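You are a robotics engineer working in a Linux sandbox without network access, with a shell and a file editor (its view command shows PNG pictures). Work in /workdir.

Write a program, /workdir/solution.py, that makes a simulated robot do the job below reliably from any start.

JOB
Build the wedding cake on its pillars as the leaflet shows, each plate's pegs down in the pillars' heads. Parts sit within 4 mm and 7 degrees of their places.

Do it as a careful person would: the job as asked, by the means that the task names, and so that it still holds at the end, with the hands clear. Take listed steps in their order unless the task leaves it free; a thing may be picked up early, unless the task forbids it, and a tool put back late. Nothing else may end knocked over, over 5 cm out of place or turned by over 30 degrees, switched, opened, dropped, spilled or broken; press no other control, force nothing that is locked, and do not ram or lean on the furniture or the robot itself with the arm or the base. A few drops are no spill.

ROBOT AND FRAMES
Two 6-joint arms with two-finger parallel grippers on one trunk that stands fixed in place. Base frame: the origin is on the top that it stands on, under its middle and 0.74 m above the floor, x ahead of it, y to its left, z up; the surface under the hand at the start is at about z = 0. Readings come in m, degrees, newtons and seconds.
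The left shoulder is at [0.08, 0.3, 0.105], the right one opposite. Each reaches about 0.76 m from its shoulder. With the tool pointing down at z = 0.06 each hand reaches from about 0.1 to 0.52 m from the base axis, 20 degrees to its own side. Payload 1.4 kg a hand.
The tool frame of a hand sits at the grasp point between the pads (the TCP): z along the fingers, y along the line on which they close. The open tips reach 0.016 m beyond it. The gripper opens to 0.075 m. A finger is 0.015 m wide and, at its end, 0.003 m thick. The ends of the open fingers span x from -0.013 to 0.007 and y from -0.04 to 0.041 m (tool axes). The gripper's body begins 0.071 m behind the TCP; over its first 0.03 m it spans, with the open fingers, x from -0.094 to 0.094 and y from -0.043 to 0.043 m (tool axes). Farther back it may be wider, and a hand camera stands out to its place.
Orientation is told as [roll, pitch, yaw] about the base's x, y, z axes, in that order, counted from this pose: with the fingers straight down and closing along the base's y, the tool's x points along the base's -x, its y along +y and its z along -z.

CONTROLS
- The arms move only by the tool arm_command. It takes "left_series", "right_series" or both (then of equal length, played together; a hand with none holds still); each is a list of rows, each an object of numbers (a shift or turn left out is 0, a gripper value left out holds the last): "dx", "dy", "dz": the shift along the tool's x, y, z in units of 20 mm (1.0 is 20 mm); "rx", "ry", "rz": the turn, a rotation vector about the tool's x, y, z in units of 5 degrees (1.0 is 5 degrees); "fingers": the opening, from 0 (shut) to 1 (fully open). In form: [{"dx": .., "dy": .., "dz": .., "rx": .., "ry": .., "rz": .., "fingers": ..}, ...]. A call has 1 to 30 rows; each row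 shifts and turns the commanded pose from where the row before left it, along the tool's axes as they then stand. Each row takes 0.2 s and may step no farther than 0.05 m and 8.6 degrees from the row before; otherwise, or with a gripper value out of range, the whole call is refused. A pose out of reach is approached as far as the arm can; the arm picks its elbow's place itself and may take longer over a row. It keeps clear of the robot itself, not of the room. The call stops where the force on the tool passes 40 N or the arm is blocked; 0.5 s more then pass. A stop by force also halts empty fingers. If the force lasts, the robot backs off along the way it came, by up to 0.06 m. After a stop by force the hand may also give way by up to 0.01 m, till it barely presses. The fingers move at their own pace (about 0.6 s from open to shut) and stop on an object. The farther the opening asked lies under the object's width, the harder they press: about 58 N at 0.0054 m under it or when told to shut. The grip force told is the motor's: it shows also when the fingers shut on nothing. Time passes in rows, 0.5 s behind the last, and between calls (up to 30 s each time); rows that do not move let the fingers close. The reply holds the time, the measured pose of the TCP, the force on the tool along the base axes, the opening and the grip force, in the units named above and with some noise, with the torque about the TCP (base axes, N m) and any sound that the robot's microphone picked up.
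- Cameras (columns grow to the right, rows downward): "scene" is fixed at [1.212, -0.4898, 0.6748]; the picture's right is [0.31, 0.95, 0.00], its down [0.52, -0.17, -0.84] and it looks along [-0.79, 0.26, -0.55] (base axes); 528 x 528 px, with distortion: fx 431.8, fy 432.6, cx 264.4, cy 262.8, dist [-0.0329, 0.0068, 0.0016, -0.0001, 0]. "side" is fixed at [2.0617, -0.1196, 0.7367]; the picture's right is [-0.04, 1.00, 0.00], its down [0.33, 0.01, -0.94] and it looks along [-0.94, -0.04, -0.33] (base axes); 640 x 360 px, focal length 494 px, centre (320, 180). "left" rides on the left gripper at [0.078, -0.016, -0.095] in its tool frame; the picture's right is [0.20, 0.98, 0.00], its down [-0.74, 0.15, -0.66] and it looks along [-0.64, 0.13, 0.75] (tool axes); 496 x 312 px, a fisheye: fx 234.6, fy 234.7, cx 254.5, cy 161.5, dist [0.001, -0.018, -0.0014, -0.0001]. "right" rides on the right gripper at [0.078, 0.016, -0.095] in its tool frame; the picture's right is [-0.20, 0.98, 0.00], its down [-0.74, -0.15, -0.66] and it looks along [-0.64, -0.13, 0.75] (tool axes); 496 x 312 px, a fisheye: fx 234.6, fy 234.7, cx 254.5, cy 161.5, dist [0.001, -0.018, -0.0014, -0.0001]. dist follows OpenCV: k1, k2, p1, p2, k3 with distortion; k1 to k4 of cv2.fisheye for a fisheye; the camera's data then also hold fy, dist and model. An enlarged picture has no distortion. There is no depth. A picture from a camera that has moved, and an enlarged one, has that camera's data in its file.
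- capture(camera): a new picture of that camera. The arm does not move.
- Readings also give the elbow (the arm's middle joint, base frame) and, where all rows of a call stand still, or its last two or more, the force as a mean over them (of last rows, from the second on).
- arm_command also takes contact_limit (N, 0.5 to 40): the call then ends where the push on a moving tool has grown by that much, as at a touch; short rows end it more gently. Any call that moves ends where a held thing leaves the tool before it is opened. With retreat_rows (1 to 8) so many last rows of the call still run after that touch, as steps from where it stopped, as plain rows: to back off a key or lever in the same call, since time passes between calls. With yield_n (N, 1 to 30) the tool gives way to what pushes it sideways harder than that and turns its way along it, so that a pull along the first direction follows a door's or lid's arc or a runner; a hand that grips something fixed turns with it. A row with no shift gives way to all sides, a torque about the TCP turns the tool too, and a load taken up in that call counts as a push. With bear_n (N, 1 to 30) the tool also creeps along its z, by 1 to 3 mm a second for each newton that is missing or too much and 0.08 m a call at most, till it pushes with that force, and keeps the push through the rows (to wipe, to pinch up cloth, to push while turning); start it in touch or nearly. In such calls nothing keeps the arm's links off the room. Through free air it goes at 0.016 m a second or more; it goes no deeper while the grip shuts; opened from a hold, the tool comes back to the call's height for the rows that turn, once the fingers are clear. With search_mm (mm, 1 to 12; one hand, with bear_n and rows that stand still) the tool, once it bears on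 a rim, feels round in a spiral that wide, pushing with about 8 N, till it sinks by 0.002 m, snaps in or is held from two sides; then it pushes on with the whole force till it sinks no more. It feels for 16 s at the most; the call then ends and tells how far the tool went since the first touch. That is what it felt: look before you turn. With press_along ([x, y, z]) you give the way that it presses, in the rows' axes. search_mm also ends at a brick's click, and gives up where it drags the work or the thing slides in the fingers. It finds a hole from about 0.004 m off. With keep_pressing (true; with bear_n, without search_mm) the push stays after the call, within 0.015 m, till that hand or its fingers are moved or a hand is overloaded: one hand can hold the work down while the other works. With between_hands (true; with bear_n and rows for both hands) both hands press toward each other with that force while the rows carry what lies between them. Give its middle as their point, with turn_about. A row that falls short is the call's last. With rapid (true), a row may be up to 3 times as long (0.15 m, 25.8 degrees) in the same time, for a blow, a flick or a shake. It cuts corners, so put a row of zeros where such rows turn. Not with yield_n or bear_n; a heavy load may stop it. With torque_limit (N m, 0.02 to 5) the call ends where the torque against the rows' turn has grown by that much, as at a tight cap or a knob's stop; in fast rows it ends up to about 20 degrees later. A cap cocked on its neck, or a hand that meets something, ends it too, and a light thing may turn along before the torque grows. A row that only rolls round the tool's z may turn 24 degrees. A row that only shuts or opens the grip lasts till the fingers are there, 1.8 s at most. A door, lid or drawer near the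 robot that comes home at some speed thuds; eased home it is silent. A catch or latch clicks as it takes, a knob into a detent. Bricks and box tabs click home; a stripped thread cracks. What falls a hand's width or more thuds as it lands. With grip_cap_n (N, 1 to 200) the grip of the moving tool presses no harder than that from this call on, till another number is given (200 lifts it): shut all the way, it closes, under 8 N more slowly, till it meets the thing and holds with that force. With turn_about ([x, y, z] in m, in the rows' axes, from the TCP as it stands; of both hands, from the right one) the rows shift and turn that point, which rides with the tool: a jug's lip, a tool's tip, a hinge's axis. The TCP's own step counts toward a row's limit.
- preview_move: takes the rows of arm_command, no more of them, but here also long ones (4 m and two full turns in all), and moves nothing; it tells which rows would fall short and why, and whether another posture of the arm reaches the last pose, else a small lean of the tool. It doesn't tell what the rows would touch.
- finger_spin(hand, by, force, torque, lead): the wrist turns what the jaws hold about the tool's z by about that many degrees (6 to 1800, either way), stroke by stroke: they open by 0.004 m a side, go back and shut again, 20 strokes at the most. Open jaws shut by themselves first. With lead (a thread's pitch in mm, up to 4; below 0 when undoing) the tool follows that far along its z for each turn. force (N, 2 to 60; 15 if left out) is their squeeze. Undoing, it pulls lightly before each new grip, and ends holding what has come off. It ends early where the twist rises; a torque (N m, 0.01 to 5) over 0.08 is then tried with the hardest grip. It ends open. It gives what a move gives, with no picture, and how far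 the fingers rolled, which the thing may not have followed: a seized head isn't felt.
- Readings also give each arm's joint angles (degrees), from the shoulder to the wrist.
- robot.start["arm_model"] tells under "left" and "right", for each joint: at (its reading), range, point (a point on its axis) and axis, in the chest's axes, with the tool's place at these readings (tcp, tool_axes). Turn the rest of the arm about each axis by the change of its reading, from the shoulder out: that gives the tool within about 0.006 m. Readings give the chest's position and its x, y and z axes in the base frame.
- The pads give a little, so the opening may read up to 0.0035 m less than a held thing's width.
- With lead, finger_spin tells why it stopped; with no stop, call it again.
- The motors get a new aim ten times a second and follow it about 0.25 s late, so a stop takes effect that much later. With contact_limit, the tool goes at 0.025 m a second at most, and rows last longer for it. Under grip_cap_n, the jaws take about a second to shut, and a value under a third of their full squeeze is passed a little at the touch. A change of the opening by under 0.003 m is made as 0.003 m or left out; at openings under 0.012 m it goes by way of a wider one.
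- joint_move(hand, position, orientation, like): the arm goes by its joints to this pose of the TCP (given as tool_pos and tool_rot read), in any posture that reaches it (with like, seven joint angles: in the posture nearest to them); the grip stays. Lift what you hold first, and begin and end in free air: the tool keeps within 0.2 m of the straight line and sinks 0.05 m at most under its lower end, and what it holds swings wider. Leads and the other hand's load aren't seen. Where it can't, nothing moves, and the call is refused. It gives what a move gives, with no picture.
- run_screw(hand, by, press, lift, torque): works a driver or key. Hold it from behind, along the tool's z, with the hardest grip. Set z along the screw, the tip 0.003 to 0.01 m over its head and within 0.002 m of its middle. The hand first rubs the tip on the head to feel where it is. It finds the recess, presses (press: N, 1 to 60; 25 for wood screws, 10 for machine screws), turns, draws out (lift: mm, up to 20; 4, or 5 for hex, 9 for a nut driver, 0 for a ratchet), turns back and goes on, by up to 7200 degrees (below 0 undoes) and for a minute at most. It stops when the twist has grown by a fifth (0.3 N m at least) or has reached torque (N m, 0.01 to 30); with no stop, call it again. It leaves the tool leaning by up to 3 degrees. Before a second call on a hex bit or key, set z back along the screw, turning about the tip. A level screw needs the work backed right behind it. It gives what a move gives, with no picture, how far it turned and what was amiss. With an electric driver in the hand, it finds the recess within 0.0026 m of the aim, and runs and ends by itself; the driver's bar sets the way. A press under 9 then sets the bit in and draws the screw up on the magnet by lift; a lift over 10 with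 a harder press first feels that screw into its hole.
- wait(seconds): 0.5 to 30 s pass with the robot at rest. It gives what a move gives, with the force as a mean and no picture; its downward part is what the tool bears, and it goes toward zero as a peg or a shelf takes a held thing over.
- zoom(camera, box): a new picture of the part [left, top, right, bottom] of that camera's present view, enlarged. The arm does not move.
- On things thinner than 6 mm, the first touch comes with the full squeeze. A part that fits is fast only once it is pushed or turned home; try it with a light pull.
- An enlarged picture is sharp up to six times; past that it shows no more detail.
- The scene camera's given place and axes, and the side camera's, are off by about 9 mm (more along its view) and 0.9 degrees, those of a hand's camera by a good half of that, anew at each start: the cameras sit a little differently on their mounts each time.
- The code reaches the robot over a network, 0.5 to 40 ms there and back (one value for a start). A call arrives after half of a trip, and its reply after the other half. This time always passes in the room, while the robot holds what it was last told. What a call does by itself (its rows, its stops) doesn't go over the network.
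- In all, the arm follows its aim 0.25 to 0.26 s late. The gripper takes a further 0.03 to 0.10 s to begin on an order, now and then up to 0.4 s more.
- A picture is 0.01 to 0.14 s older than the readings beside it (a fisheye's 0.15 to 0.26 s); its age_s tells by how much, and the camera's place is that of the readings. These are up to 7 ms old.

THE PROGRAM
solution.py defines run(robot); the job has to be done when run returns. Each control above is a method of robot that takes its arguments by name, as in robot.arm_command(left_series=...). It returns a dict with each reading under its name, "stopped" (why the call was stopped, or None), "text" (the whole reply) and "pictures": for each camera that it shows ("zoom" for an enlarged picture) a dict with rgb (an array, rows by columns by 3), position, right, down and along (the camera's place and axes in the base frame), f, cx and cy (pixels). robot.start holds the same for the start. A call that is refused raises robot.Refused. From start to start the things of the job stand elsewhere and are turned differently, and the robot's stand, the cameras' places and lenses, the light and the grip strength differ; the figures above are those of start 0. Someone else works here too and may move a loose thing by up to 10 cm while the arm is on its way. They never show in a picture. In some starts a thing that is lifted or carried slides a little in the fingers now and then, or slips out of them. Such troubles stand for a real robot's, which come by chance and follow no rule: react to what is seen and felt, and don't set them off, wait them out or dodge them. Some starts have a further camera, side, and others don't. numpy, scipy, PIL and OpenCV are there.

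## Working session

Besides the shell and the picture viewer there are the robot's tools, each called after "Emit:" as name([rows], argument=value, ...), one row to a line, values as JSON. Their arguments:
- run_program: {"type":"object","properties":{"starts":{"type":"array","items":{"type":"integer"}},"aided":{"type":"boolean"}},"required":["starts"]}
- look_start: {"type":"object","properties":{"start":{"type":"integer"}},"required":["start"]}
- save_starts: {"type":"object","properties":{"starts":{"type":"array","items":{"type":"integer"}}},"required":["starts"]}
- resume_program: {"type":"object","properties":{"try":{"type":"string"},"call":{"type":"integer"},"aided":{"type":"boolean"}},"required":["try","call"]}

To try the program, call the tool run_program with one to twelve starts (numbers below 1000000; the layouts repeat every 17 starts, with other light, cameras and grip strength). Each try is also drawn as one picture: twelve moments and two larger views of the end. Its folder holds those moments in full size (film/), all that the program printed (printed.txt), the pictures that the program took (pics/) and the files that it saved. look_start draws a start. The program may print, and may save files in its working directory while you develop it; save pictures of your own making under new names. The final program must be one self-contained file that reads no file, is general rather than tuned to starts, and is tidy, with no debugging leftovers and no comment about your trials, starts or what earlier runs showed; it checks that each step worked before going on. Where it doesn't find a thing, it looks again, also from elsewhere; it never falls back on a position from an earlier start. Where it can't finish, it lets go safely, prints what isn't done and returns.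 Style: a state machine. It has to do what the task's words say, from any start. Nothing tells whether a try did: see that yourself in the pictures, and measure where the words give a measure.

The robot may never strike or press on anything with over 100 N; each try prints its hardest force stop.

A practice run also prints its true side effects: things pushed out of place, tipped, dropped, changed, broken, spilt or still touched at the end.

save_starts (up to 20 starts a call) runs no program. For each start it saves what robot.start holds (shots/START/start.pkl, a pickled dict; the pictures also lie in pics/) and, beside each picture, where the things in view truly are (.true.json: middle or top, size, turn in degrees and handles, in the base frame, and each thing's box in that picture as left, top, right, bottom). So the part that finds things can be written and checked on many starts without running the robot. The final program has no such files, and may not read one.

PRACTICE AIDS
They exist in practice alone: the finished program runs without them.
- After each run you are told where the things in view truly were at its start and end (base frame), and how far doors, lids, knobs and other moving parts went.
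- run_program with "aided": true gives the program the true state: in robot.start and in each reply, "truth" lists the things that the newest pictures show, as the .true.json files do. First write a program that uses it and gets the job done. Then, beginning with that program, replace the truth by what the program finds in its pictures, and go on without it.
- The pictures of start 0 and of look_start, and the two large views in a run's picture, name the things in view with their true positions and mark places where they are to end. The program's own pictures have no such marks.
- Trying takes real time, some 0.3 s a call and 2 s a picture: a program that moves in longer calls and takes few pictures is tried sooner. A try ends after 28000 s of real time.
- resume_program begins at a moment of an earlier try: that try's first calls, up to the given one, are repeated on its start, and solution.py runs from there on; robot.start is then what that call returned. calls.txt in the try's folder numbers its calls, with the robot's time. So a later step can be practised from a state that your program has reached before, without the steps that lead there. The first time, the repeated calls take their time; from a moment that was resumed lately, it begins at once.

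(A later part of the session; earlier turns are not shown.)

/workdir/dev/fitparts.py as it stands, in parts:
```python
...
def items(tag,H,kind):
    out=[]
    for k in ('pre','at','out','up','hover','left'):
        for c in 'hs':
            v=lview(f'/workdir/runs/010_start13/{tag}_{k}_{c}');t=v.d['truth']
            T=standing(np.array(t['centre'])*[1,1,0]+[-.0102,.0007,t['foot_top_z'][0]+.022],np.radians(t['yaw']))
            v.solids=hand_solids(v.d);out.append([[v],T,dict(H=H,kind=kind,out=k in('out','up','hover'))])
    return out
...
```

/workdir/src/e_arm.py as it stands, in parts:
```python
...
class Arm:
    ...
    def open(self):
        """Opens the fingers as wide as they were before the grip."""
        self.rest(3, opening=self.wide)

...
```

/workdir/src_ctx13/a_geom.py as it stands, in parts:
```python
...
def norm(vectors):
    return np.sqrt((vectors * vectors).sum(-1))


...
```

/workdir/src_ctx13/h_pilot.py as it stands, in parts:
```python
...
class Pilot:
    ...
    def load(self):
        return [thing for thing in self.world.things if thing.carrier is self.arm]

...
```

Emit:
resume_program(try="027_start1017", call=405, aided=true)

```text
start 1017: the program ran to its end; ended at 904 s after 344 calls; force stops 0; side effects: none; picture: runs/040_start1017/film.png
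truly, at the start (base frame, m): bottom cake tier middle [0.374, -0.116, 0.036], turned 144.0 degrees; middle cake tier middle [0.616, -0.281, 0.034], turned 131.0 degrees; top cake tier middle [0.456, -0.402, 0.031], turned 123.0 degrees; tall cake pillar middle [0.265, 0.059, 0.048], turned -44.0 degrees; tall cake pillar middle [0.222, 0.1, 0.048], turned -44.0 degrees; tall cake pillar middle [0.178, 0.142, 0.048], turned -44.0 degrees; short cake pillar middle [0.307, 0.102, 0.04], turned -44.0 degrees; short cake pillar middle [0.263, 0.144, 0.04], turned -44.0 degrees; short cake pillar middle [0.22, 0.185, 0.04], turned -44.0 degrees; rose posy middle [0.185, 0.021, 0.04], turned -27.0 degrees; heart topper middle [0.105, 0.061, 0.048], turned 153.0 degrees; pillar block middle [0.242, 0.122, 0.016], turned 136.0 degrees; leaflet middle [0.297, -0.611, 0.133], turned 131.0 degrees; trimmings block middle [0.145, 0.041, 0.016], turned 153.0 degrees
truly, at the end (base frame, m): bottom cake tier middle [0.374, -0.116, 0.036], turned 144.0 degrees; middle cake tier middle [0.598, -0.26, 0.022], turned 117.0 degrees; top cake tier middle [0.581, -0.435, 0.031], turned 124.0 degrees; tall cake pillar middle [0.429, -0.122, 0.089], turned -89.0 degrees; tall cake pillar middle [0.341, -0.16, 0.089], turned -86.0 degrees; tall cake pillar middle [0.352, -0.066, 0.089], turned -78.0 degrees; short cake pillar middle [0.307, 0.102, 0.04], turned -44.0 degrees; short cake pillar middle [0.263, 0.144, 0.04], turned -44.0 degrees; short cake pillar middle [0.22, 0.185, 0.04], turned -44.0 degrees; rose posy middle [0.374, -0.115, 0.081], turned -13.0 degrees; heart topper middle [0.105, 0.061, 0.048], turned 153.0 degrees; pillar block middle [0.242, 0.122, 0.016],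 turned 136.0 degrees
Trouble in PINCH: the middle tier lies too low for a fingertip to get under its plate.
Trouble in PINCH: the middle tier lies too low for a fingertip to get under its plate.
Trouble in PINCH: the middle tier lies too low for a fingertip to get under its plate.
Trouble in PINCH: the middle tier lies too low for a fingertip to get under its plate.
Trouble in PINCH: the middle tier lies too low for a fingertip to get under its plate.
Trouble in PINCH: the middle tier lies too low for a fingertip to get under its plate.
Trouble in PINCH: the middle tier lies too low for a fingertip to get under its plate.
Trouble in PINCH: the middle tier lies too low for a fingertip to get under its plate.
Trouble in PINCH: the middle tier lies too low for a fingertip to get under its plate.
Trouble in PINCH: the middle tier lies too low for a fingertip to get under its plate.
Trouble in PINCH: the middle tier lies too low for a fingertip to get under its plate.
Not done: middle tier, short pillar, short pillar, short pillar, top tier, heart topper.
```

```bash
cd /workdir; cat src/[a-z]_*.py > solution.py; python3 -m py_compile solution.py && echo ok; awk 'length>120' solution.py | wc -l; grep -cE "truth|pickle|_LOG|LOOSEN" solution.py; python3 -m pyflakes solution.py 2>&1 | head; cp solution.py final_v4.py.txt; rm -rf src_ctx13b; cp -r src src_ctx13b; wc -l solution.py
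```

```text
ok
0
0
python3.13: No module named pyflakes
2234 solution.py
```

Emit:
run_program(starts=[1033,1034,1035,1036,1037,1038,1039,1040,1041,1042,1043,1044], aided=false)

```text
start 1033: the program ran to its end; ended at 865 s after 781 calls; force stops 0; side effects: none; picture: runs/041_start1033/film.png
truly, at the start (base frame, m): bottom cake tier middle [0.382, -0.122, 0.036], turned 134.0 degrees; middle cake tier middle [0.58, -0.257, 0.034], turned 139.0 degrees; top cake tier middle [0.426, -0.36, 0.031], turned 136.0 degrees; tall cake pillar middle [0.29, 0.031, 0.048], turned -40.0 degrees; tall cake pillar middle [0.244, 0.069, 0.048], turned -40.0 degrees; tall cake pillar middle [0.198, 0.108, 0.048], turned -40.0 degrees; short cake pillar middle [0.328, 0.077, 0.04], turned -40.0 degrees; short cake pillar middle [0.282, 0.115, 0.04], turned -40.0 degrees; short cake pillar middle [0.236, 0.154, 0.04], turned -40.0 degrees; rose posy middle [0.178, -0.05, 0.04], turned -78.0 degrees; heart topper middle [0.159, 0.038, 0.048], turned 102.0 degrees; pillar block middle [0.263, 0.092, 0.016], turned 140.0 degrees; leaflet middle [0.386, -0.644, 0.133], turned 151.0 degrees; trimmings block middle [0.169, -0.006, 0.016], turned 102.0 degrees
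truly, at the end (base frame, m): bottom cake tier middle [0.382, -0.122, 0.036], turned 134.0 degrees; middle cake tier middle [0.381, -0.123, 0.15], turned 134.0 degrees; top cake tier middle [0.383, -0.123, 0.242], turned -106.0 degrees; tall cake pillar middle [0.435, -0.137, 0.089], turned -78.0 degrees; tall cake pillar middle [0.369, -0.069, 0.089], turned -66.0 degrees; tall cake pillar middle [0.342, -0.161, 0.089], turned -88.0 degrees; short cake pillar middle [0.357, -0.147, 0.192], turned -77.0 degrees; short cake pillar middle [0.414, -0.132, 0.192], turned -87.0 degrees; short cake pillar middle [0.373, -0.09, 0.192], turned -96.0 degrees; rose posy middle [0.381, -0.122, 0.081], turned -106.0 degrees; heart topper middle [0.383, -0.123, 0.289], turned -46.0 degrees
The cake is built.

start 1034: the program ran to its end; ended at 864 s after 779 calls; force stops 0; side effects: none; picture: runs/041_start1034/film.png
truly, at the start (base frame, m): bottom cake tier middle [0.374, -0.116, 0.036], turned 144.0 degrees; middle cake tier middle [0.616, -0.281, 0.034], turned 131.0 degrees; top cake tier middle [0.456, -0.402, 0.031], turned 123.0 degrees; tall cake pillar middle [0.265, 0.059, 0.048], turned -44.0 degrees; tall cake pillar middle [0.222, 0.1, 0.048], turned -44.0 degrees; tall cake pillar middle [0.178, 0.142, 0.048], turned -44.0 degrees; short cake pillar middle [0.307, 0.102, 0.04], turned -44.0 degrees; short cake pillar middle [0.263, 0.144, 0.04], turned -44.0 degrees; short cake pillar middle [0.22, 0.185, 0.04], turned -44.0 degrees; rose posy middle [0.185, 0.021, 0.04], turned -27.0 degrees; heart topper middle [0.105, 0.061, 0.048], turned 153.0 degrees; pillar block middle [0.242, 0.122, 0.016], turned 136.0 degrees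; leaflet middle [0.297, -0.611, 0.133], turned 131.0 degrees; trimmings block middle [0.145, 0.041, 0.016], turned 153.0 degrees
truly, at the end (base frame, m): bottom cake tier middle [0.374, -0.116, 0.036], turned 144.0 degrees; middle cake tier middle [0.375, -0.116, 0.15], turned 144.0 degrees; top cake tier middle [0.375, -0.114, 0.242], turned -96.0 degrees; tall cake pillar middle [0.429, -0.122, 0.089], turned -78.0 degrees; tall cake pillar middle [0.342, -0.16, 0.089], turned -88.0 degrees; tall cake pillar middle [0.352, -0.065, 0.089], turned -80.0 degrees; short cake pillar middle [0.355, -0.142, 0.192], turned -77.0 degrees; short cake pillar middle [0.409, -0.119, 0.192], turned -87.0 degrees; short cake pillar middle [0.361, -0.084, 0.192], turned -82.0 degrees; rose posy middle [0.374, -0.116, 0.081], turned -16.0 degrees; heart topper middle [0.375, -0.113, 0.289], turned -36.0 degrees; pillar block middle [0.242, 0.122, 0.016], turned 136.0 degrees
Trouble in NUDGE: the right hand is held up.
The cake is built.

start 1035: the program ran to its end; ended at 893 s after 791 calls; force stops 0; side effects: none; picture: runs/041_start1035/film.png
truly, at the start (base frame, m): bottom cake tier middle [0.367, -0.199, 0.036], turned 130.0 degrees; middle cake tier middle [0.622, -0.325, 0.034], turned 135.0 degrees; top cake tier middle [0.445, -0.441, 0.031], turned 113.0 degrees; tall cake pillar middle [0.284, 0.042, 0.048], turned -38.0 degrees; tall cake pillar middle [0.236, 0.079, 0.048], turned -38.0 degrees; tall cake pillar middle [0.189, 0.116, 0.048], turned -38.0 degrees; short cake pillar middle [0.321, 0.089, 0.04], turned -38.0 degrees; short cake pillar middle [0.274, 0.126, 0.04], turned -38.0 degrees; short cake pillar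 middle [0.227, 0.163, 0.04], turned -38.0 degrees; rose posy middle [0.231, -0.078, 0.04], turned -67.0 degrees; heart topper middle [0.196, 0.005, 0.048], turned 113.0 degrees; pillar block middle [0.255, 0.103, 0.016], turned 142.0 degrees; leaflet middle [0.31, -0.601, 0.133], turned 136.0 degrees; trimmings block middle [0.213, -0.036, 0.016], turned 113.0 degrees
truly, at the end (base frame, m): bottom cake tier middle [0.367, -0.199, 0.036], turned 130.0 degrees; middle cake tier middle [0.366, -0.198, 0.15], turned 130.0 degrees; top cake tier middle [0.366, -0.2, 0.242], turned -110.0 degrees; tall cake pillar middle [0.325, -0.234, 0.089], turned -90.0 degrees; tall cake pillar middle [0.358, -0.145, 0.089], turned -40.0 degrees; tall cake pillar middle [0.419, -0.218, 0.089], turned -101.0 degrees; short cake pillar middle [0.399, -0.21, 0.192], turned -101.0 degrees; short cake pillar middle [0.361, -0.165, 0.192], turned -100.0 degrees; short cake pillar middle [0.34, -0.22, 0.192], turned -82.0 degrees; rose posy middle [0.367, -0.199, 0.081], turned -100.0 degrees; heart topper middle [0.366, -0.199, 0.289], turned -49.0 degrees; leaflet middle [0.31, -0.601, 0.133], turned 136.0 degrees; pillar block middle [0.255, 0.103, 0.016], turned 142.0 degrees
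Trouble in NUDGE: the right hand is held up.
The cake is built.

start 1036: the program ran to its end; ended at 858 s after 784 calls; force stops 0; side effects: none; picture: runs/041_start1036/film.png
truly, at the start (base frame, m): bottom cake tier middle [0.395, -0.109, 0.036], turned 137.0 degrees; middle cake tier middle [0.605, -0.301, 0.034], turned 141.0 degrees; top cake tier middle [0.428, -0.364, 0.031], turned 135.0 degrees; tall cake pillar middle [0.301, 0.037, 0.048], turned -28.0 degrees; tall cake pillar middle [0.248, 0.066, 0.048], turned -28.0 degrees; tall cake pillar middle [0.195, 0.094, 0.048], turned -28.0 degrees; short cake pillar middle [0.329, 0.09, 0.04], turned -28.0 degrees; short cake pillar middle [0.277, 0.118, 0.04], turned -28.0 degrees; short cake pillar middle [0.224, 0.147, 0.04], turned -28.0 degrees; rose posy middle [0.149, -0.146, 0.04], turned -52.0 degrees; heart topper middle [0.093, -0.076, 0.048], turned 128.0 degrees; pillar block middle [0.262, 0.092, 0.016], turned 152.0 degrees; leaflet middle [0.347, -0.611, 0.133], turned 141.0 degrees; trimmings block middle [0.121, -0.111, 0.016], turned 128.0 degrees
truly, at the end (base frame, m): bottom cake tier middle [0.395, -0.109, 0.036], turned 137.0 degrees; middle cake tier middle [0.395, -0.109, 0.15], turned 137.0 degrees; top cake tier middle [0.397, -0.108, 0.242], turned -103.0 degrees; tall cake pillar middle [0.379, -0.056, 0.089], turned -42.0 degrees; tall cake pillar middle [0.358, -0.149, 0.089], turned -63.0 degrees; tall cake pillar middle [0.449, -0.121, 0.089], turned -73.0 degrees; short cake pillar middle [0.386, -0.076, 0.192], turned -42.0 degrees; short cake pillar middle [0.372, -0.133, 0.192], turned -64.0 degrees; short cake pillar middle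 [0.429, -0.116, 0.192], turned -76.0 degrees; rose posy middle [0.395, -0.109, 0.081], turned -23.0 degrees; heart topper middle [0.397, -0.108, 0.289], turned -43.0 degrees; leaflet middle [0.347, -0.611, 0.133], turned 141.0 degrees; pillar block middle [0.262, 0.092, 0.016], turned 152.0 degrees
The cake is built.

start 1037: the program ran to its end; ended at 869 s after 795 calls; force stops 0; side effects: none; picture: runs/041_start1037/film.png
truly, at the start (base frame, m): bottom cake tier middle [0.376, -0.157, 0.036], turned 133.0 degrees; middle cake tier middle [0.599, -0.284, 0.034], turned 138.0 degrees; top cake tier middle [0.46, -0.392, 0.031], turned 131.0 degrees; tall cake pillar middle [0.278, -0.017, 0.048], turned -48.0 degrees; tall cake pillar middle [0.238, 0.028, 0.048], turned -48.0 degrees; tall cake pillar middle [0.198, 0.073, 0.048], turned -48.0 degrees; short cake pillar middle [0.323, 0.023, 0.04], turned -48.0 degrees; short cake pillar middle [0.283, 0.068, 0.04], turned -48.0 degrees; short cake pillar middle [0.243, 0.113, 0.04], turned -48.0 degrees; rose posy middle [0.198, -0.094, 0.04], turned -41.0 degrees; heart topper middle [0.13, -0.035, 0.048], turned 139.0 degrees; pillar block middle [0.261, 0.048, 0.016], turned 132.0 degrees; leaflet middle [0.388, -0.636, 0.133], turned 147.0 degrees; trimmings block middle [0.164, -0.065, 0.016], turned 139.0 degrees
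truly, at the end (base frame, m): bottom cake tier middle [0.376, -0.157, 0.036], turned 133.0 degrees; middle cake tier middle [0.378, -0.157, 0.15], turned 133.0 degrees; top cake tier middle [0.379, -0.156, 0.242], turned -106.0 degrees; tall cake pillar middle [0.337, -0.195, 0.089], turned -77.0 degrees; tall cake pillar middle [0.429, -0.172, 0.089], turned -87.0 degrees; tall cake pillar middle [0.364, -0.103, 0.089], turned -36.0 degrees; short cake pillar middle [0.353, -0.18, 0.192], turned -78.0 degrees; short cake pillar middle [0.37, -0.124, 0.192], turned -78.0 degrees; short cake pillar middle [0.411, -0.167, 0.192], turned -89.0 degrees; rose posy middle [0.375, -0.157, 0.081], turned -67.0 degrees; heart topper middle [0.379, -0.156, 0.289], turned -46.0 degrees
The cake is built.

start 1038: the program ran to its end; ended at 856 s after 758 calls; force stops 0; side effects: none; picture: runs/041_start1038/film.png
truly, at the start (base frame, m): bottom cake tier middle [0.359, -0.142, 0.036], turned 130.0 degrees; middle cake tier middle [0.613, -0.281, 0.034], turned 140.0 degrees; top cake tier middle [0.444, -0.372, 0.031], turned 137.0 degrees; tall cake pillar middle [0.254, 0.025, 0.048], turned -47.0 degrees; tall cake pillar middle [0.212, 0.069, 0.048], turned -47.0 degrees; tall cake pillar middle [0.171, 0.112, 0.048], turned -47.0 degrees; short cake pillar middle [0.297, 0.066, 0.04], turned -47.0 degrees; short cake pillar middle [0.256, 0.11, 0.04], turned -47.0 degrees; short cake pillar middle [0.215, 0.153, 0.04], turned -47.0 degrees; rose posy middle [0.182, -0.044, 0.04], turned -37.0 degrees; heart topper middle [0.109, 0.01, 0.048], turned 143.0 degrees; pillar block middle [0.234, 0.089, 0.016], turned 133.0 degrees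; leaflet middle [0.388, -0.64, 0.133], turned 122.0 degrees; trimmings block middle [0.146, -0.017, 0.016], turned 143.0 degrees
truly, at the end (base frame, m): bottom cake tier middle [0.359, -0.142, 0.036], turned 130.0 degrees; middle cake tier middle [0.36, -0.141, 0.15], turned 130.0 degrees; top cake tier middle [0.358, -0.141, 0.242], turned -109.0 degrees; tall cake pillar middle [0.35, -0.088, 0.089], turned -49.0 degrees; tall cake pillar middle [0.317, -0.177, 0.089], turned -92.0 degrees; tall cake pillar middle [0.411, -0.16, 0.089], turned -93.0 degrees; short cake pillar middle [0.334, -0.163, 0.192], turned -81.0 degrees; short cake pillar middle [0.391, -0.153, 0.192], turned -91.0 degrees; short cake pillar middle [0.353, -0.107, 0.192], turned -83.0 degrees; rose posy middle [0.36, -0.142, 0.081], turned -80.0 degrees; heart topper middle [0.358, -0.14, 0.289], turned -49.0 degrees; pillar block middle [0.234, 0.089, 0.016], turned 133.0 degrees
The cake is built.

start 1039: the program ran to its end; ended at 890 s after 808 calls; force stops 0; side effects: none; picture: runs/041_start1039/film.png
truly, at the start (base frame, m): bottom cake tier middle [0.383, -0.16, 0.036], turned 138.0 degrees; middle cake tier middle [0.63, -0.297, 0.034], turned 134.0 degrees; top cake tier middle [0.473, -0.422, 0.031], turned 110.0 degrees; tall cake pillar middle [0.3, 0.046, 0.048], turned -29.0 degrees; tall cake pillar middle [0.247, 0.075, 0.048], turned -29.0 degrees; tall cake pillar middle [0.195, 0.105, 0.048], turned -29.0 degrees; short cake pillar middle [0.329, 0.099, 0.04], turned -29.0 degrees; short cake pillar middle [0.277, 0.128, 0.04], turned -29.0 degrees; short cake pillar middle [0.224, 0.157, 0.04], turned -29.0 degrees;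 rose posy middle [0.146, -0.155, 0.04], turned -46.0 degrees; heart topper middle [0.084, -0.09, 0.048], turned 134.0 degrees; pillar block middle [0.262, 0.102, 0.016], turned 151.0 degrees; leaflet middle [0.294, -0.558, 0.133], turned 144.0 degrees; trimmings block middle [0.115, -0.123, 0.016], turned 134.0 degrees
truly, at the end (base frame, m): bottom cake tier middle [0.383, -0.16, 0.036], turned 138.0 degrees; middle cake tier middle [0.383, -0.16, 0.15], turned 137.0 degrees; top cake tier middle [0.381, -0.162, 0.242], turned -102.0 degrees; tall cake pillar middle [0.366, -0.108, 0.089], turned -41.0 degrees; tall cake pillar middle [0.436, -0.172, 0.089], turned -73.0 degrees; tall cake pillar middle [0.346, -0.201, 0.089], turned -83.0 degrees; short cake pillar middle [0.373, -0.128, 0.192], turned -51.0 degrees; short cake pillar middle [0.416, -0.168, 0.192], turned -72.0 degrees; short cake pillar middle [0.36, -0.186, 0.192], turned -83.0 degrees; rose posy middle [0.382, -0.16, 0.081], turned -51.0 degrees; heart topper middle [0.382, -0.162, 0.289], turned -43.0 degrees; leaflet middle [0.294, -0.558, 0.133], turned 144.0 degrees; pillar block middle [0.262, 0.102, 0.016], turned 151.0 degrees
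The cake is built.

start 1040: the program ran to its end; ended at 841 s after 777 calls; force stops 0; side effects: none; picture: runs/041_start1040/film.png
truly, at the start (base frame, m): bottom cake tier middle [0.351, -0.162, 0.036], turned 135.0 degrees; middle cake tier middle [0.604, -0.277, 0.034], turned 132.0 degrees; top cake tier middle [0.458, -0.389, 0.031], turned 130.0 degrees; tall cake pillar middle [0.264, 0.035, 0.048], turned -38.0 degrees; tall cake pillar middle [0.217, 0.072, 0.048], turned -38.0 degrees; tall cake pillar middle [0.169, 0.109, 0.048], turned -38.0 degrees; short cake pillar middle [0.301, 0.083, 0.04], turned -38.0 degrees; short cake pillar middle [0.253, 0.12, 0.04], turned -38.0 degrees; short cake pillar middle [0.206, 0.156, 0.04], turned -38.0 degrees; rose posy middle [0.144, -0.016, 0.04], turned -65.0 degrees; heart topper middle [0.105, 0.066, 0.048], turned 115.0 degrees; pillar block middle [0.235, 0.096, 0.016], turned 142.0 degrees; leaflet middle [0.398, -0.591, 0.133], turned 134.0 degrees; trimmings block middle [0.124, 0.025, 0.016], turned 115.0 degrees
truly, at the end (base frame, m): bottom cake tier middle [0.351, -0.162, 0.036], turned 135.0 degrees; middle cake tier middle [0.352, -0.162, 0.15], turned 135.0 degrees; top cake tier middle [0.352, -0.162, 0.242], turned -104.0 degrees; tall cake pillar middle [0.404, -0.176, 0.089], turned -85.0 degrees; tall cake pillar middle [0.338, -0.109, 0.089], turned -34.0 degrees; tall cake pillar middle [0.313, -0.201, 0.089], turned -86.0 degrees; short cake pillar middle [0.386, -0.171, 0.192], turned -76.0 degrees; short cake pillar middle [0.329, -0.186, 0.192], turned -75.0 degrees; short cake pillar middle [0.343, -0.13, 0.192], turned -77.0 degrees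; rose posy middle [0.351, -0.162, 0.081], turned -114.0 degrees; heart topper middle [0.352, -0.162, 0.289], turned -44.0 degrees; leaflet middle [0.398, -0.591, 0.133], turned 134.0 degrees
The cake is built.

start 1041: the program ran to its end; ended at 894 s after 810 calls; force stops 0; side effects: none; picture: runs/041_start1041/film.png
truly, at the start (base frame, m): bottom cake tier middle [0.404, -0.15, 0.036], turned 146.0 degrees; middle cake tier middle [0.646, -0.333, 0.034], turned 135.0 degrees; top cake tier middle [0.476, -0.414, 0.031], turned 136.0 degrees; tall cake pillar middle [0.258, 0.009, 0.048], turned -53.0 degrees; tall cake pillar middle [0.222, 0.057, 0.048], turned -53.0 degrees; tall cake pillar middle [0.185, 0.105, 0.048], turned -53.0 degrees; short cake pillar middle [0.306, 0.046, 0.04], turned -53.0 degrees; short cake pillar middle [0.269, 0.093, 0.04], turned -53.0 degrees; short cake pillar middle [0.233, 0.141, 0.04], turned -53.0 degrees; rose posy middle [0.193, -0.081, 0.04], turned -29.0 degrees; heart topper middle [0.114, -0.037, 0.048], turned 151.0 degrees; leaflet middle [0.292, -0.536, 0.133], turned 121.0 degrees; pillar block middle [0.245, 0.075, 0.016], turned 127.0 degrees; trimmings block middle [0.154, -0.059, 0.016], turned 151.0 degrees
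truly, at the end (base frame, m): bottom cake tier middle [0.404, -0.15, 0.036], turned 146.0 degrees; middle cake tier middle [0.405, -0.151, 0.15], turned 146.0 degrees; top cake tier middle [0.405, -0.151, 0.242], turned -94.0 degrees; tall cake pillar middle [0.374, -0.196, 0.089], turned -96.0 degrees; tall cake pillar middle [0.459, -0.154, 0.089], turned -103.0 degrees; tall cake pillar middle [0.38, -0.101, 0.089], turned -97.0 degrees; short cake pillar middle [0.39, -0.12, 0.192], turned -84.0 degrees; short cake pillar middle [0.439, -0.153, 0.192], turned -95.0 degrees; short cake pillar middle [0.386, -0.179, 0.192], turned -98.0 degrees; rose posy middle [0.404, -0.15, 0.081], turned -64.0 degrees; heart topper middle [0.405, -0.15, 0.289], turned -33.0 degrees; leaflet middle [0.292, -0.536, 0.133], turned 121.0 degrees
The cake is built.

start 1042: the program ran to its end; ended at 821 s after 760 calls; force stops 0; side effects: none; picture: runs/041_start1042/film.png
truly, at the start (base frame, m): bottom cake tier middle [0.368, -0.205, 0.036], turned 132.0 degrees; middle cake tier middle [0.655, -0.324, 0.034], turned 142.0 degrees; top cake tier middle [0.482, -0.439, 0.031], turned 127.0 degrees; tall cake pillar middle [0.261, 0.009, 0.048], turned -48.0 degrees; tall cake pillar middle [0.221, 0.053, 0.048], turned -48.0 degrees; tall cake pillar middle [0.18, 0.097, 0.048], turned -48.0 degrees; short cake pillar middle [0.305, 0.049, 0.04], turned -48.0 degrees; short cake pillar middle [0.265, 0.093, 0.04], turned -48.0 degrees; short cake pillar middle [0.225, 0.138, 0.04], turned -48.0 degrees; rose posy middle [0.165, -0.115, 0.04], turned -71.0 degrees; heart topper middle [0.136, -0.03, 0.048], turned 109.0 degrees; leaflet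 middle [0.284, -0.515, 0.133], turned 139.0 degrees; pillar block middle [0.243, 0.073, 0.016], turned 132.0 degrees; trimmings block middle [0.15, -0.073, 0.016], turned 109.0 degrees
truly, at the end (base frame, m): bottom cake tier middle [0.368, -0.205, 0.036], turned 132.0 degrees; middle cake tier middle [0.367, -0.204, 0.15], turned -107.0 degrees; top cake tier middle [0.366, -0.205, 0.242], turned 133.0 degrees; tall cake pillar middle [0.327, -0.242, 0.089], turned -89.0 degrees; tall cake pillar middle [0.42, -0.221, 0.089], turned -105.0 degrees; tall cake pillar middle [0.356, -0.151, 0.089], turned -88.0 degrees; short cake pillar middle [0.399, -0.214, 0.192], turned -88.0 degrees; short cake pillar middle [0.342, -0.227, 0.192], turned -98.0 degrees; short cake pillar middle [0.359, -0.171, 0.192], turned -107.0 degrees; rose posy middle [0.367, -0.204, 0.081], turned -96.0 degrees; heart topper middle [0.367, -0.205, 0.289], turned -46.0 degrees; leaflet middle [0.284, -0.515, 0.133], turned 139.0 degrees
The cake is built.

start 1043: the program ran to its end; ended at 883 s after 795 calls; force stops 0; side effects: none; picture: runs/041_start1043/film.png
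truly, at the start (base frame, m): bottom cake tier middle [0.38, -0.164, 0.036], turned 130.0 degrees; middle cake tier middle [0.647, -0.323, 0.034], turned 125.0 degrees; top cake tier middle [0.466, -0.398, 0.031], turned 140.0 degrees; tall cake pillar middle [0.254, 0.032, 0.048], turned -59.0 degrees; tall cake pillar middle [0.223, 0.084, 0.048], turned -59.0 degrees; tall cake pillar middle [0.192, 0.136, 0.048], turned -59.0 degrees; short cake pillar middle [0.305, 0.063, 0.04], turned -59.0 degrees; short cake pillar middle [0.275, 0.115, 0.04], turned -59.0 degrees; short cake pillar middle [0.244, 0.166, 0.04], turned -59.0 degrees; rose posy middle [0.146, -0.111, 0.04], turned -57.0 degrees; heart topper middle [0.097, -0.036, 0.048], turned 123.0 degrees; pillar block middle [0.249, 0.099, 0.016], turned 121.0 degrees; leaflet middle [0.367, -0.613, 0.133], turned 131.0 degrees; trimmings block middle [0.121, -0.073, 0.016], turned 123.0 degrees
truly, at the end (base frame, m): bottom cake tier middle [0.38, -0.164, 0.036], turned 130.0 degrees; middle cake tier middle [0.381, -0.164, 0.15], turned 131.0 degrees; top cake tier middle [0.38, -0.164, 0.242], turned -110.0 degrees; tall cake pillar middle [0.37, -0.109, 0.089], turned -62.0 degrees; tall cake pillar middle [0.432, -0.183, 0.089], turned -100.0 degrees; tall cake pillar middle [0.338, -0.2, 0.089], turned -88.0 degrees; short cake pillar middle [0.413, -0.175, 0.192], turned -91.0 degrees; short cake pillar middle [0.355, -0.186, 0.192], turned -91.0 degrees; short cake pillar middle [0.375, -0.131, 0.192], turned -94.0 degrees; rose posy middle [0.379, -0.164, 0.081], turned -81.0 degrees; heart topper middle [0.379, -0.165, 0.289], turned -51.0 degrees
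The cake is built.

start 1044: the program ran to its end; ended at 851 s after 728 calls; force stops 0; side effects: none; picture: runs/041_start1044/film.png
truly, at the start (base frame, m): bottom cake tier middle [0.355, -0.19, 0.036], turned 142.0 degrees; middle cake tier middle [0.624, -0.309, 0.034], turned 138.0 degrees; top cake tier middle [0.487, -0.421, 0.031], turned 142.0 degrees; tall cake pillar middle [0.284, 0.044, 0.048], turned -29.0 degrees; tall cake pillar middle [0.232, 0.073, 0.048], turned -29.0 degrees; tall cake pillar middle [0.179, 0.102, 0.048], turned -29.0 degrees; short cake pillar middle [0.313, 0.097, 0.04], turned -29.0 degrees; short cake pillar middle [0.261, 0.126, 0.04], turned -29.0 degrees; short cake pillar middle [0.208, 0.155, 0.04], turned -29.0 degrees; rose posy middle [0.195, -0.057, 0.04], turned -18.0 degrees; heart topper middle [0.11, -0.029, 0.048], turned 162.0 degrees; pillar block middle [0.246, 0.099, 0.016], turned 151.0 degrees; leaflet middle [0.252, -0.543, 0.133], turned 133.0 degrees; trimmings block middle [0.153, -0.043, 0.016], turned 162.0 degrees
truly, at the end (base frame, m): bottom cake tier middle [0.355, -0.19, 0.036], turned 142.0 degrees; middle cake tier middle [0.354, -0.19, 0.15], turned -97.0 degrees; top cake tier middle [0.354, -0.19, 0.242], turned 143.0 degrees; tall cake pillar middle [0.334, -0.139, 0.089], turned -47.0 degrees; tall cake pillar middle [0.41, -0.198, 0.089], turned -78.0 degrees; tall cake pillar middle [0.322, -0.233, 0.089], turned -78.0 degrees; short cake pillar middle [0.341, -0.159, 0.192], turned -68.0 degrees; short cake pillar middle [0.389, -0.194, 0.192], turned -78.0 degrees; short cake pillar middle [0.334, -0.217, 0.192], turned -89.0 degrees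; rose posy middle [0.355, -0.19, 0.081], turned -58.0 degrees; heart topper middle [0.354, -0.19, 0.289], turned -37.0 degrees; leaflet middle [0.252, -0.543, 0.133], turned 133.0 degrees
The cake is built.
```

```bash
cd /workdir; python3 - <<'E'
import numpy as np
D={
1033:([.382,-.122,134],[.381,-.123,134],[.383,-.123,-106],[[.435,-.137],[.369,-.069],[.342,-.161]],[[.357,-.147],[.414,-.132],[.373,-.09]],[.381,-.122],[.383,-.123,-46]),
1034:([.374,-.116,144],[.375,-.116,144],[.375,-.114,-96],[[.429,-.122],[.342,-.16],[.352,-.065]],[[.355,-.142],[.409,-.119],[.361,-.084]],[.374,-.116],[.375,-.113,-36]),
1035:([.367,-.199,130],[.366,-.198,130],[.366,-.2,-110],[[.325,-.234],[.358,-.145],[.419,-.218]],[[.399,-.21],[.361,-.165],[.34,-.22]],[.367,-.199],[.366,-.199,-49]),
1036:([.395,-.109,137],[.395,-.109,137],[.397,-.108,-103],[[.379,-.056],[.358,-.149],[.449,-.121]],[[.386,-.076],[.372,-.133],[.429,-.116]],[.395,-.109],[.397,-.108,-43]),
1037:([.376,-.157,133],[.378,-.157,133],[.379,-.156,-106],[[.337,-.195],[.429,-.172],[.364,-.103]],[[.353,-.18],[.37,-.124],[.411,-.167]],[.375,-.157],[.379,-.156,-46]),
1038:([.359,-.142,130],[.36,-.141,130],[.358,-.141,-109],[[.35,-.088],[.317,-.177],[.411,-.16]],[[.334,-.163],[.391,-.153],[.353,-.107]],[.36,-.142],[.358,-.14,-49]),
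1039:([.383,-.16,138],[.383,-.16,137],[.381,-.162,-102],[[.366,-.108],[.436,-.172],[.346,-.201]],[[.373,-.128],[.416,-.168],[.36,-.186]],[.382,-.16],[.382,-.162,-43]),
1040:([.351,-.162,135],[.352,-.162,135],[.352,-.162,-104],[[.404,-.176],[.338,-.109],[.313,-.201]],[[.386,-.171],[.329,-.186],[.343,-.13]],[.351,-.162],[.352,-.162,-44]),
1041:([.404,-.15,146],[.405,-.151,146],[.405,-.151,-94],[[.374,-.196],[.459,-.154],[.38,-.101]],[[.39,-.12],[.439,-.153],[.386,-.179]],[.404,-.15],[.405,-.15,-33]),
1042:([.368,-.205,132],[.367,-.204,-107],[.366,-.205,133],[[.327,-.242],[.42,-.221],[.356,-.151]],[[.399,-.214],[.342,-.227],[.359,-.171]],[.367,-.204],[.367,-.205,-46]),
1043:([.38,-.164,130],[.381,-.164,131],[.38,-.164,-110],[[.37,-.109],[.432,-.183],[.338,-.2]],[[.413,-.175],[.355,-.186],[.375,-.131]],[.379,-.164],[.379,-.165,-51]),
1044:([.355,-.19,142],[.354,-.19,-97],[.354,-.19,143],[[.334,-.139],[.41,-.198],[.322,-.233]],[[.341,-.159],[.389,-.194],[.334,-.217]],[.355,-.19],[.354,-.19,-37]),
}
w=lambda a,p:(a+p/2)%p-p/2
def ring(pts,c,yaw,r):
    S=[np.array(c[:2])+r*np.array([np.cos(a),np.sin(a)]) for a in np.radians(yaw-30+np.array([0,120,240]))]
    return max(min(np.linalg.norm(np.array(p)-s) for s in S) for p in pts)*1e3
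for k,(b,m,t,T,S,p,h) in D.items():
    d=lambda x,y:np.hypot(x[0]-y[0],x[1]-y[1])*1e3
    print(k,'mid %.1f top %.1f (on mid %.1f) heart %.1f (on top %.1f) posy %.1f tall %.1f short %.1f | yaw mid %d top %d heart %d'%(d(m,b),d(t,b),d(t,m),d(h,b),d(h,t),d(p,b),ring(T,b,b[2],.055),ring(S,b,b[2],.034),w(m[2]-b[2],120),w(t[2]-b[2],120),w(h[2]-b[2],180)))
E
head -5 runs/041_start1034/calls.txt | cut -c1-400; sed -n 330,420p runs/041_start1034/calls.txt | cut -c1-150; ls runs/041_start1034/pics | sed -n 1,400p | tr '\n' ' ' | cut -c1-3000
```

```text
1033 mid 1.4 top 1.4 (on mid 2.0) heart 1.4 (on top 0.0) posy 1.0 tall 0.9 short 1.5 | yaw mid 0 top 0 heart 0
1034 mid 1.0 top 2.2 (on mid 2.0) heart 3.2 (on top 1.0) posy 0.0 tall 0.8 short 1.8 | yaw mid 0 top 0 heart 0
1035 mid 1.4 top 1.4 (on mid 2.0) heart 1.0 (on top 1.0) posy 0.0 tall 0.6 short 1.3 | yaw mid 0 top 0 heart 1
1036 mid 0.0 top 2.2 (on mid 2.2) heart 2.2 (on top 0.0) posy 0.0 tall 0.6 short 1.1 | yaw mid 0 top 0 heart 0
1037 mid 2.0 top 3.2 (on mid 1.4) heart 3.2 (on top 0.0) posy 1.0 tall 1.3 short 2.5 | yaw mid 0 top 1 heart 1
1038 mid 1.4 top 1.4 (on mid 2.0) heart 2.2 (on top 1.0) posy 1.0 tall 0.9 short 1.5 | yaw mid 0 top 1 heart 1
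1039 mid 0.0 top 2.8 (on mid 2.8) heart 2.2 (on top 1.0) posy 1.0 tall 1.0 short 1.0 | yaw mid -1 top 0 heart -1
1040 mid 1.0 top 1.0 (on mid 0.0) heart 1.0 (on top 0.0) posy 0.0 tall 1.2 short 2.2 | yaw mid 0 top 1 heart 1
1041 mid 1.4 top 1.4 (on mid 0.0) heart 1.0 (on top 1.0) posy 0.0 tall 0.9 short 1.3 | yaw mid 0 top 0 heart 1
1042 mid 1.4 top 2.0 (on mid 1.4) heart 1.0 (on top 1.0) posy 1.4 tall 1.0 short 2.1 | yaw mid 1 top 1 heart 2
1043 mid 1.0 top 0.0 (on mid 1.0) heart 1.4 (on top 1.4) posy 1.0 tall 0.9 short 1.2 | yaw mid 1 top 0 heart -1
1044 mid 1.0 top 1.0 (on mid 0.0) heart 1.0 (on top 0.0) posy 0.0 tall 0.9 short 1.4 | yaw mid 1 top 1 heart 1
1 1.4 s arm_command
2 3.5 s arm_command
3 4.7 s arm_command
4 7.0 s arm_command
5 7.0 s zoom
330 384.3 s arm_command
331 385.0 s arm_command
332 385.0 s zoom
333 386.2 s arm_command
334 387.0 s arm_command
335 387.7 s arm_command
336 388.4 s arm_command
337 389.1 s arm_command
338 389.9 s arm_command
339 390.8 s arm_command
340 391.5 s arm_command
341 392.8 s arm_command
342 393.6 s arm_command
343 394.9 s arm_command
344 396.2 s arm_command
345 396.9 s arm_command
346 397.6 s arm_command
347 398.8 s arm_command
348 401.3 s arm_command
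349 404.1 s arm_command
350 404.1 s zoom
351 404.4 s zoom
352 409.3 s arm_command
353 409.3 s zoom
354 410.4 s arm_command
355 411.1 s arm_command
356 411.9 s arm_command
357 412.6 s arm_command
358 413.3 s arm_command
359 413.3 s zoom
360 415.6 s arm_command
361 416.3 s arm_command
362 417.1 s arm_command
363 417.8 s arm_command
364 418.5 s arm_command
365 418.5 s zoom
366 419.8 s arm_command
367 420.5 s arm_command
368 421.2 s arm_command
369 422.5 s arm_command
370 423.6 s arm_command
371 424.4 s arm_command
372 425.1 s arm_command
373 426.0 s arm_command
374 426.7 s arm_command
375 427.4 s arm_command
376 428.2 s arm_command
377 428.9 s arm_command
378 429.6 s arm_command
379 430.5 s arm_command
380 431.2 s arm_command
381 432.6 s arm_command
382 437.9 s arm_command
383 438.7 s arm_command
384 438.7 s zoom
385 448.2 s arm_command
386 448.9 s arm_command
387 448.9 s zoom
388 453.3 s arm_command
389 454.1 s arm_command
390 454.8 s arm_command
391 455.5 s arm_command
392 456.2 s arm_command
393 456.9 s arm_command
394 456.9 s zoom
395 458.7 s arm_command
396 459.5 s arm_command
397 460.3 s arm_command
398 461.0 s arm_command
399 461.7 s arm_command
400 461.7 s zoom
401 462.8 s arm_command
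402 463.5 s arm_command
403 464.4 s arm_command
404 465.1 s arm_command
405 467.0 s arm_command
406 467.9 s arm_command
407 469.1 s arm_command
408 470.4 s arm_command
409 472.2 s arm_command
410 476.0 s arm_command
411 478.0 s arm_command
412 478.9 s arm_command
413 479.7 s arm_command
414 480.4 s arm_command
415 480.4 s zoom
416 480.7 s zoom
417 481.9 s arm_command
418 482.6 s arm_command
419 482.6 s zoom
420 482.9 s zoom
000_left.json 000_left.png 000_right.json 000_right.png 000_scene.json 000_scene.png 000_side.json 000_side.png 006_zoom.json 006_zoom.png 007_zoom.json 007_zoom.png 008_zoom.json 008_zoom.png 009_zoom.json 009_zoom.png 010_zoom.json 010_zoom.png 011_zoom.json 011_zoom.png 012_zoom.json 012_zoom.png 013_zoom.json 013_zoom.png 015_zoom.json 015_zoom.png 016_zoom.json 016_zoom.png 017_zoom.json 017_zoom.png 019_zoom.json 019_zoom.png 020_zoom.json 020_zoom.png 022_zoom.json 022_zoom.png 023_zoom.json 023_zoom.png 024_zoom.json 024_zoom.png 025_zoom.json 025_zoom.png 026_zoom.json 026_zoom.png 027_zoom.json 027_zoom.png 031_zoom.json 031_zoom.png 032_zoom.json 032_zoom.png 036_zoom.json 036_zoom.png 037_zoom.json 037_zoom.png 041_zoom.json 041_zoom.png 042_zoom.json 042_zoom.png 046_zoom.json 046_zoom.png 049_zoom.json 049_zoom.png 053_zoom.json 053_zoom.png 057_zoom.json 057_zoom.png 061_zoom.json 061_zoom.png 063_zoom.json 063_zoom.png 064_zoom.json 064_zoom.png 068_zoom.json 068_zoom.png 069_zoom.json 069_zoom.png 072_zoom.json 072_zoom.png 073_zoom.json 073_zoom.png 077_zoom.json 077_zoom.png 078_zoom.json 078_zoom.png 082_zoom.json 082_zoom.png 085_zoom.json 085_zoom.png 089_zoom.json 089_zoom.png 093_zoom.json 093_zoom.png 096_zoom.json 096_zoom.png 099_zoom.json 099_zoom.png 100_zoom.json 100_zoom.png 102_zoom.json 102_zoom.png 109_zoom.json 109_zoom.png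 116_zoom.json 116_zoom.png 127_zoom.json 127_zoom.png 135_zoom.json 135_zoom.png 136_zoom.json 136_zoom.png 143_zoom.json 143_zoom.png 144_zoom.json 144_zoom.png 150_zoom.json 150_zoom.png 151_zoom.json 151_zoom.png 165_zoom.json 165_zoom.png 166_zoom.json 166_zoom.png 169_zoom.json 169_zoom.png 171_zoom.json 171_zoom.png 174_zoom.json 174_zoom.png 181_zoom.json 181_zoom.png 195_zoom.json 195_zoom.png 201_zoom.json 201_zoom.png 202_zoom.json 202_zoom.png 206_zoom.json 206_zoom.png 207_zoom.json 207_zoom.png 220_zoom.json 220_zoom.png 221_zoom.json 221_zoom.png 223_zoom.json 223_zoom.png 226_zoom.json 226_zoom.png 230_zoom.json 230_zoom.png 236_zoom.json 236_zoom.png 248_zoom.json 248_zoom.png 256_zoom.json 256_zoom.png 257_zoom.json 257_zoom.png 262_zoom.json 262_zoom.png 263_zoom.json 263_zoom.png 276_zoom.json 276_zoom.png 277_zoom.json 277_zoom.png 279_zoom.json 279_zoom.png 281_zoom.json 281_zoom.png 288_zoom.json 288_zoom.png 291_zoom.json 291_zoom.png 301_zoom.json 301_zoom.png 308_zoom.json 308_zoom.png 309_zoom.json 309_zoom.png 315_zoom.json 315_zoom.png 316_zoom.json 316_zoom.png 331_zoom.json 331_zoom.png 332_zoom.json 332_zoom.png 334_zoom.json 334_zoom.png 337_zoom.json 337_zoom.png 340_zoom.json 340_zoom.png 343_zoom.json 343_zoom.png 358_zoom.json 358_zoom.png 359_zoom.json 359_zoom.png 361_zoom.json 361_zoom.png 366_zoom.json 366_zoom.png 370_zoom.json 370_zoom.png 389_zoom.json 389_zoom.png 390_zoom.json 390_zoom.png 392_zoom.json 392_zoom.png 398_zoom.json 398_zoom.png 404_zoom.json 404_zoom.png 424_zoom.json 424_zoom.png 428_zoom.json 428_zoom.png 435_zoom.json 435_zoom.png
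```

```bash
cd /workdir; cmp solution.py final_v4.py.txt && echo same; cat > solution.py <<'E'
def run(robot):
    s=robot.start
    for k in ('time','right_tool_pos','right_tool_rot','right_force','right_torque','right_joint angles','stopped'): print(k,s.get(k))
    print(s['text'][-300:])
    for c in ('right','scene'):
        r=robot.capture(camera=c)
        print(c,[(t.get('name'),t.get('middle')) for t in r.get('truth',[]) if 'tier' in str(t.get('name'))])
    r=robot.wait(seconds=1.0)
    for k in ('time','right_tool_pos','right_tool_rot','right_force'): print(k,r.get(k))
E
python3 - <<'E'
import json,glob,numpy as np
for f in sorted(glob.glob('/workdir/runs/041_start1034/pics/3[0-9][0-9]_zoom.json')):
    d=json.load(open(f));print(f[-13:],{k:(np.round(v,3).tolist() if isinstance(v,list) else v) for k,v in d.items() if k in('position','along','camera','time')})
E
```

```text
same
301_zoom.json {'position': [0.146, 0.028, 0.196], 'along': [0.327, 0.884, -0.335]}
308_zoom.json {'position': [0.255, -0.12, 0.209], 'along': [0.84, 0.421, -0.343]}
309_zoom.json {'position': [0.255, -0.12, 0.209], 'along': [0.84, 0.42, -0.344]}
315_zoom.json {'position': [0.252, -0.12, 0.189], 'along': [0.841, 0.418, -0.344]}
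316_zoom.json {'position': [0.252, -0.12, 0.189], 'along': [0.841, 0.418, -0.344]}
331_zoom.json {'position': [0.24, -0.129, 0.216], 'along': [0.84, 0.422, -0.341]}
332_zoom.json {'position': [0.24, -0.129, 0.216], 'along': [0.84, 0.422, -0.341]}
334_zoom.json {'position': [1.117, -0.518, 0.793], 'along': [-0.696, 0.292, -0.656]}
337_zoom.json {'position': [1.117, -0.518, 0.793], 'along': [-0.696, 0.292, -0.656]}
340_zoom.json {'position': [0.268, -0.337, 0.14], 'along': [0.893, -0.356, -0.276]}
343_zoom.json {'position': [0.266, -0.337, 0.081], 'along': [0.892, -0.356, -0.278]}
358_zoom.json {'position': [1.117, -0.518, 0.793], 'along': [-0.696, 0.292, -0.656]}
359_zoom.json {'position': [1.117, -0.518, 0.793], 'along': [-0.696, 0.292, -0.656]}
361_zoom.json {'position': [1.117, -0.518, 0.793], 'along': [-0.696, 0.292, -0.656]}
366_zoom.json {'position': [0.268, -0.337, 0.14], 'along': [0.892, -0.354, -0.28]}
370_zoom.json {'position': [0.265, -0.335, 0.08], 'along': [0.895, -0.354, -0.272]}
389_zoom.json {'position': [1.117, -0.518, 0.793], 'along': [-0.696, 0.292, -0.656]}
390_zoom.json {'position': [1.117, -0.518, 0.793], 'along': [-0.696, 0.292, -0.656]}
392_zoom.json {'position': [1.117, -0.518, 0.793], 'along': [-0.696, 0.292, -0.656]}
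398_zoom.json {'position': [0.469, -0.225, 0.162], 'along': [0.438, -0.751, -0.494]}
```

Emit:
resume_program(try="041_start1034", call=343, aided=true)

```text
start 1034: the program ran to its end; ended at 396 s after 3 calls; force stops 0; side effects: cake top is still touched; picture: runs/042_start1034/film.png
truly, at the start (base frame, m): bottom cake tier middle [0.374, -0.116, 0.036], turned 144.0 degrees; middle cake tier middle [0.616, -0.281, 0.034], turned 131.0 degrees; top cake tier middle [0.456, -0.402, 0.031], turned 123.0 degrees; tall cake pillar middle [0.265, 0.059, 0.048], turned -44.0 degrees; tall cake pillar middle [0.222, 0.1, 0.048], turned -44.0 degrees; tall cake pillar middle [0.178, 0.142, 0.048], turned -44.0 degrees; short cake pillar middle [0.307, 0.102, 0.04], turned -44.0 degrees; short cake pillar middle [0.263, 0.144, 0.04], turned -44.0 degrees; short cake pillar middle [0.22, 0.185, 0.04], turned -44.0 degrees; rose posy middle [0.185, 0.021, 0.04], turned -27.0 degrees; heart topper middle [0.105, 0.061, 0.048], turned 153.0 degrees; pillar block middle [0.242, 0.122, 0.016], turned 136.0 degrees; leaflet middle [0.297, -0.611, 0.133], turned 131.0 degrees; trimmings block middle [0.145, 0.041, 0.016], turned 153.0 degrees
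truly, at the end (base frame, m): bottom cake tier middle [0.374, -0.116, 0.036], turned 144.0 degrees; middle cake tier middle [0.616, -0.281, 0.034], turned 131.0 degrees; top cake tier middle [0.5, -0.41, 0.031], turned 126.0 degrees; tall cake pillar middle [0.428, -0.122, 0.089], turned -78.0 degrees; tall cake pillar middle [0.341, -0.161, 0.089], turned -88.0 degrees; tall cake pillar middle [0.352, -0.065, 0.089], turned -80.0 degrees; short cake pillar middle [0.307, 0.102, 0.04], turned -44.0 degrees; short cake pillar middle [0.263, 0.144, 0.04], turned -44.0 degrees; short cake pillar middle [0.22, 0.185, 0.04], turned -44.0 degrees; rose posy middle [0.374, -0.116, 0.081], turned -16.0 degrees; heart topper middle [0.105, 0.061, 0.048], turned 154.0 degrees; leaflet middle [0.297, -0.611, 0.133], turned 131.0 degrees; pillar block middle [0.242, 0.122, 0.016], turned 136.0 degrees
time 394.9
right_tool_pos [0.4391, -0.3955, 0.0155]
right_tool_rot [-0.6, -33.6, -13.0]
right_force [-3.5, 1.8, -0.1]
right_torque [-0.06, -0.05, -0.04]
right_joint angles [-14.1, 11.9, 0.0, 121.2, 13.3, 90.0, -0.9]
stopped None
.0561
right_finger_force: 0.0
right_joint angles: [-14.1, 11.9, 0.0, 121.2, 13.3, 90.0, -0.9]
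right_elbow: [0.1319, -0.3181, 0.3629]
right joints allow a turn about the tool's z of: [120.0, -120.0]
chest position: [0.0, -0.0001, 0.1048]
chest axes: [[1.0, 0.0, 0.0], [0.0, 1.0, 0.0], [0.0, 0.0, 1.0]]
right [('bottom cake tier', None), ('middle cake tier', None), ('top cake tier', None)]
scene [('bottom cake tier', None), ('middle cake tier', None), ('top cake tier', None)]
time 396.4
right_tool_pos [0.4391, -0.3955, 0.0156]
right_tool_rot [-0.6, -33.7, -13.0]
right_force [-2.6, 1.8, 0.1]
```

```bash
cd /workdir; cp final_v4.py.txt solution.py; ls runs | tail -1; ls runs/042*/pics | tail
```

```text
042_start1034
383_right.json
383_right.png
384_scene.json
384_scene.png
```

```bash
cd /workdir; sed -n 296,332p runs/041_start1034/calls.txt | tr '\n' ';'; echo; python3 - <<'E'
import json,glob,numpy as np
for r in ('1035',):
  zs=[l.split() for l in open(f'/workdir/runs/041_start{r}/calls.txt') if 'zoom' in l]
  fs=sorted(glob.glob(f'/workdir/runs/041_start{r}/pics/*_zoom.json'))
  print(len(zs),len(fs))
  for z,f in zip(zs,fs):
    d=json.load(open(f))
    if 280<int(z[0]) and d['position'][2]<0.15: print(z[:2],f[-13:],np.round(d['position'],3),np.round(d['along'],2))
E
```

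```text
296 320.5 s zoom;297 320.9 s zoom;298 323.9 s arm_command;299 323.9 s zoom;300 340.8 s arm_command;301 340.8 s zoom;302 342.0 s arm_command;303 342.7 s arm_command;304 342.7 s zoom;305 344.9 s arm_command;306 345.7 s arm_command;307 345.7 s zoom;308 346.9 s arm_command;309 347.6 s arm_command;310 348.6 s arm_command;311 349.3 s arm_command;312 350.6 s arm_command;313 351.9 s arm_command;314 353.1 s arm_command;315 354.2 s arm_command;316 355.1 s arm_command;317 356.2 s arm_command;318 357.1 s arm_command;319 358.3 s arm_command;320 361.1 s arm_command;321 361.1 s zoom;322 361.6 s zoom;323 378.6 s arm_command;324 378.6 s zoom;325 379.9 s arm_command;326 380.6 s arm_command;327 381.3 s arm_command;328 381.3 s zoom;329 383.5 s arm_command;330 384.3 s arm_command;331 385.0 s arm_command;332 385.0 s zoom;
194 194
['296', '351.0'] 330_zoom.json [ 0.509 -0.274  0.121] [-0.33 -0.77 -0.54]
['329', '386.4'] 365_zoom.json [ 0.466 -0.425  0.114] [ 0.9  -0.12 -0.43]
['384', '453.0'] 423_zoom.json [ 0.464 -0.038  0.147] [-0.77 -0.62  0.14]
['385', '453.3'] 424_zoom.json [ 0.464 -0.038  0.147] [-0.77 -0.62  0.14]
['394', '462.0'] 433_zoom.json [0.472 0.012 0.13 ] [-0.77 -0.63  0.14]
['395', '462.3'] 434_zoom.json [0.472 0.012 0.13 ] [-0.77 -0.63  0.14]
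['411', '483.6'] 451_zoom.json [0.142 0.079 0.138] [ 0.59  0.81 -0.08]
['465', '537.7'] 507_zoom.json [ 0.256 -0.01   0.132] [ 0.44  0.9  -0.06]
['516', '588.8'] 560_zoom.json [0.25  0.016 0.132] [ 0.11  0.99 -0.05]
['564', '641.4'] 609_zoom.json [ 0.264 -0.38   0.145] [ 0.78 -0.61 -0.18]
['567', '644.4'] 612_zoom.json [ 0.263 -0.377  0.084] [ 0.78 -0.6  -0.17]
['594', '675.0'] 640_zoom.json [ 0.398 -0.342  0.128] [ 0.68 -0.7  -0.22]
['600', '680.3'] 646_zoom.json [ 0.396 -0.341  0.07 ] [ 0.68 -0.7  -0.22]
['618', '700.5'] 665_zoom.json [ 0.392 -0.448  0.124] [ 0.67 -0.71  0.22]
['677', '776.0'] 726_zoom.json [ 0.174 -0.106  0.136] [0.07 0.97 0.23]
['683', '780.7'] 732_zoom.json [ 0.172 -0.105  0.104] [0.08 0.98 0.2 ]
['692', '792.7'] 741_zoom.json [ 0.173 -0.106  0.136] [0.07 0.97 0.21]
```

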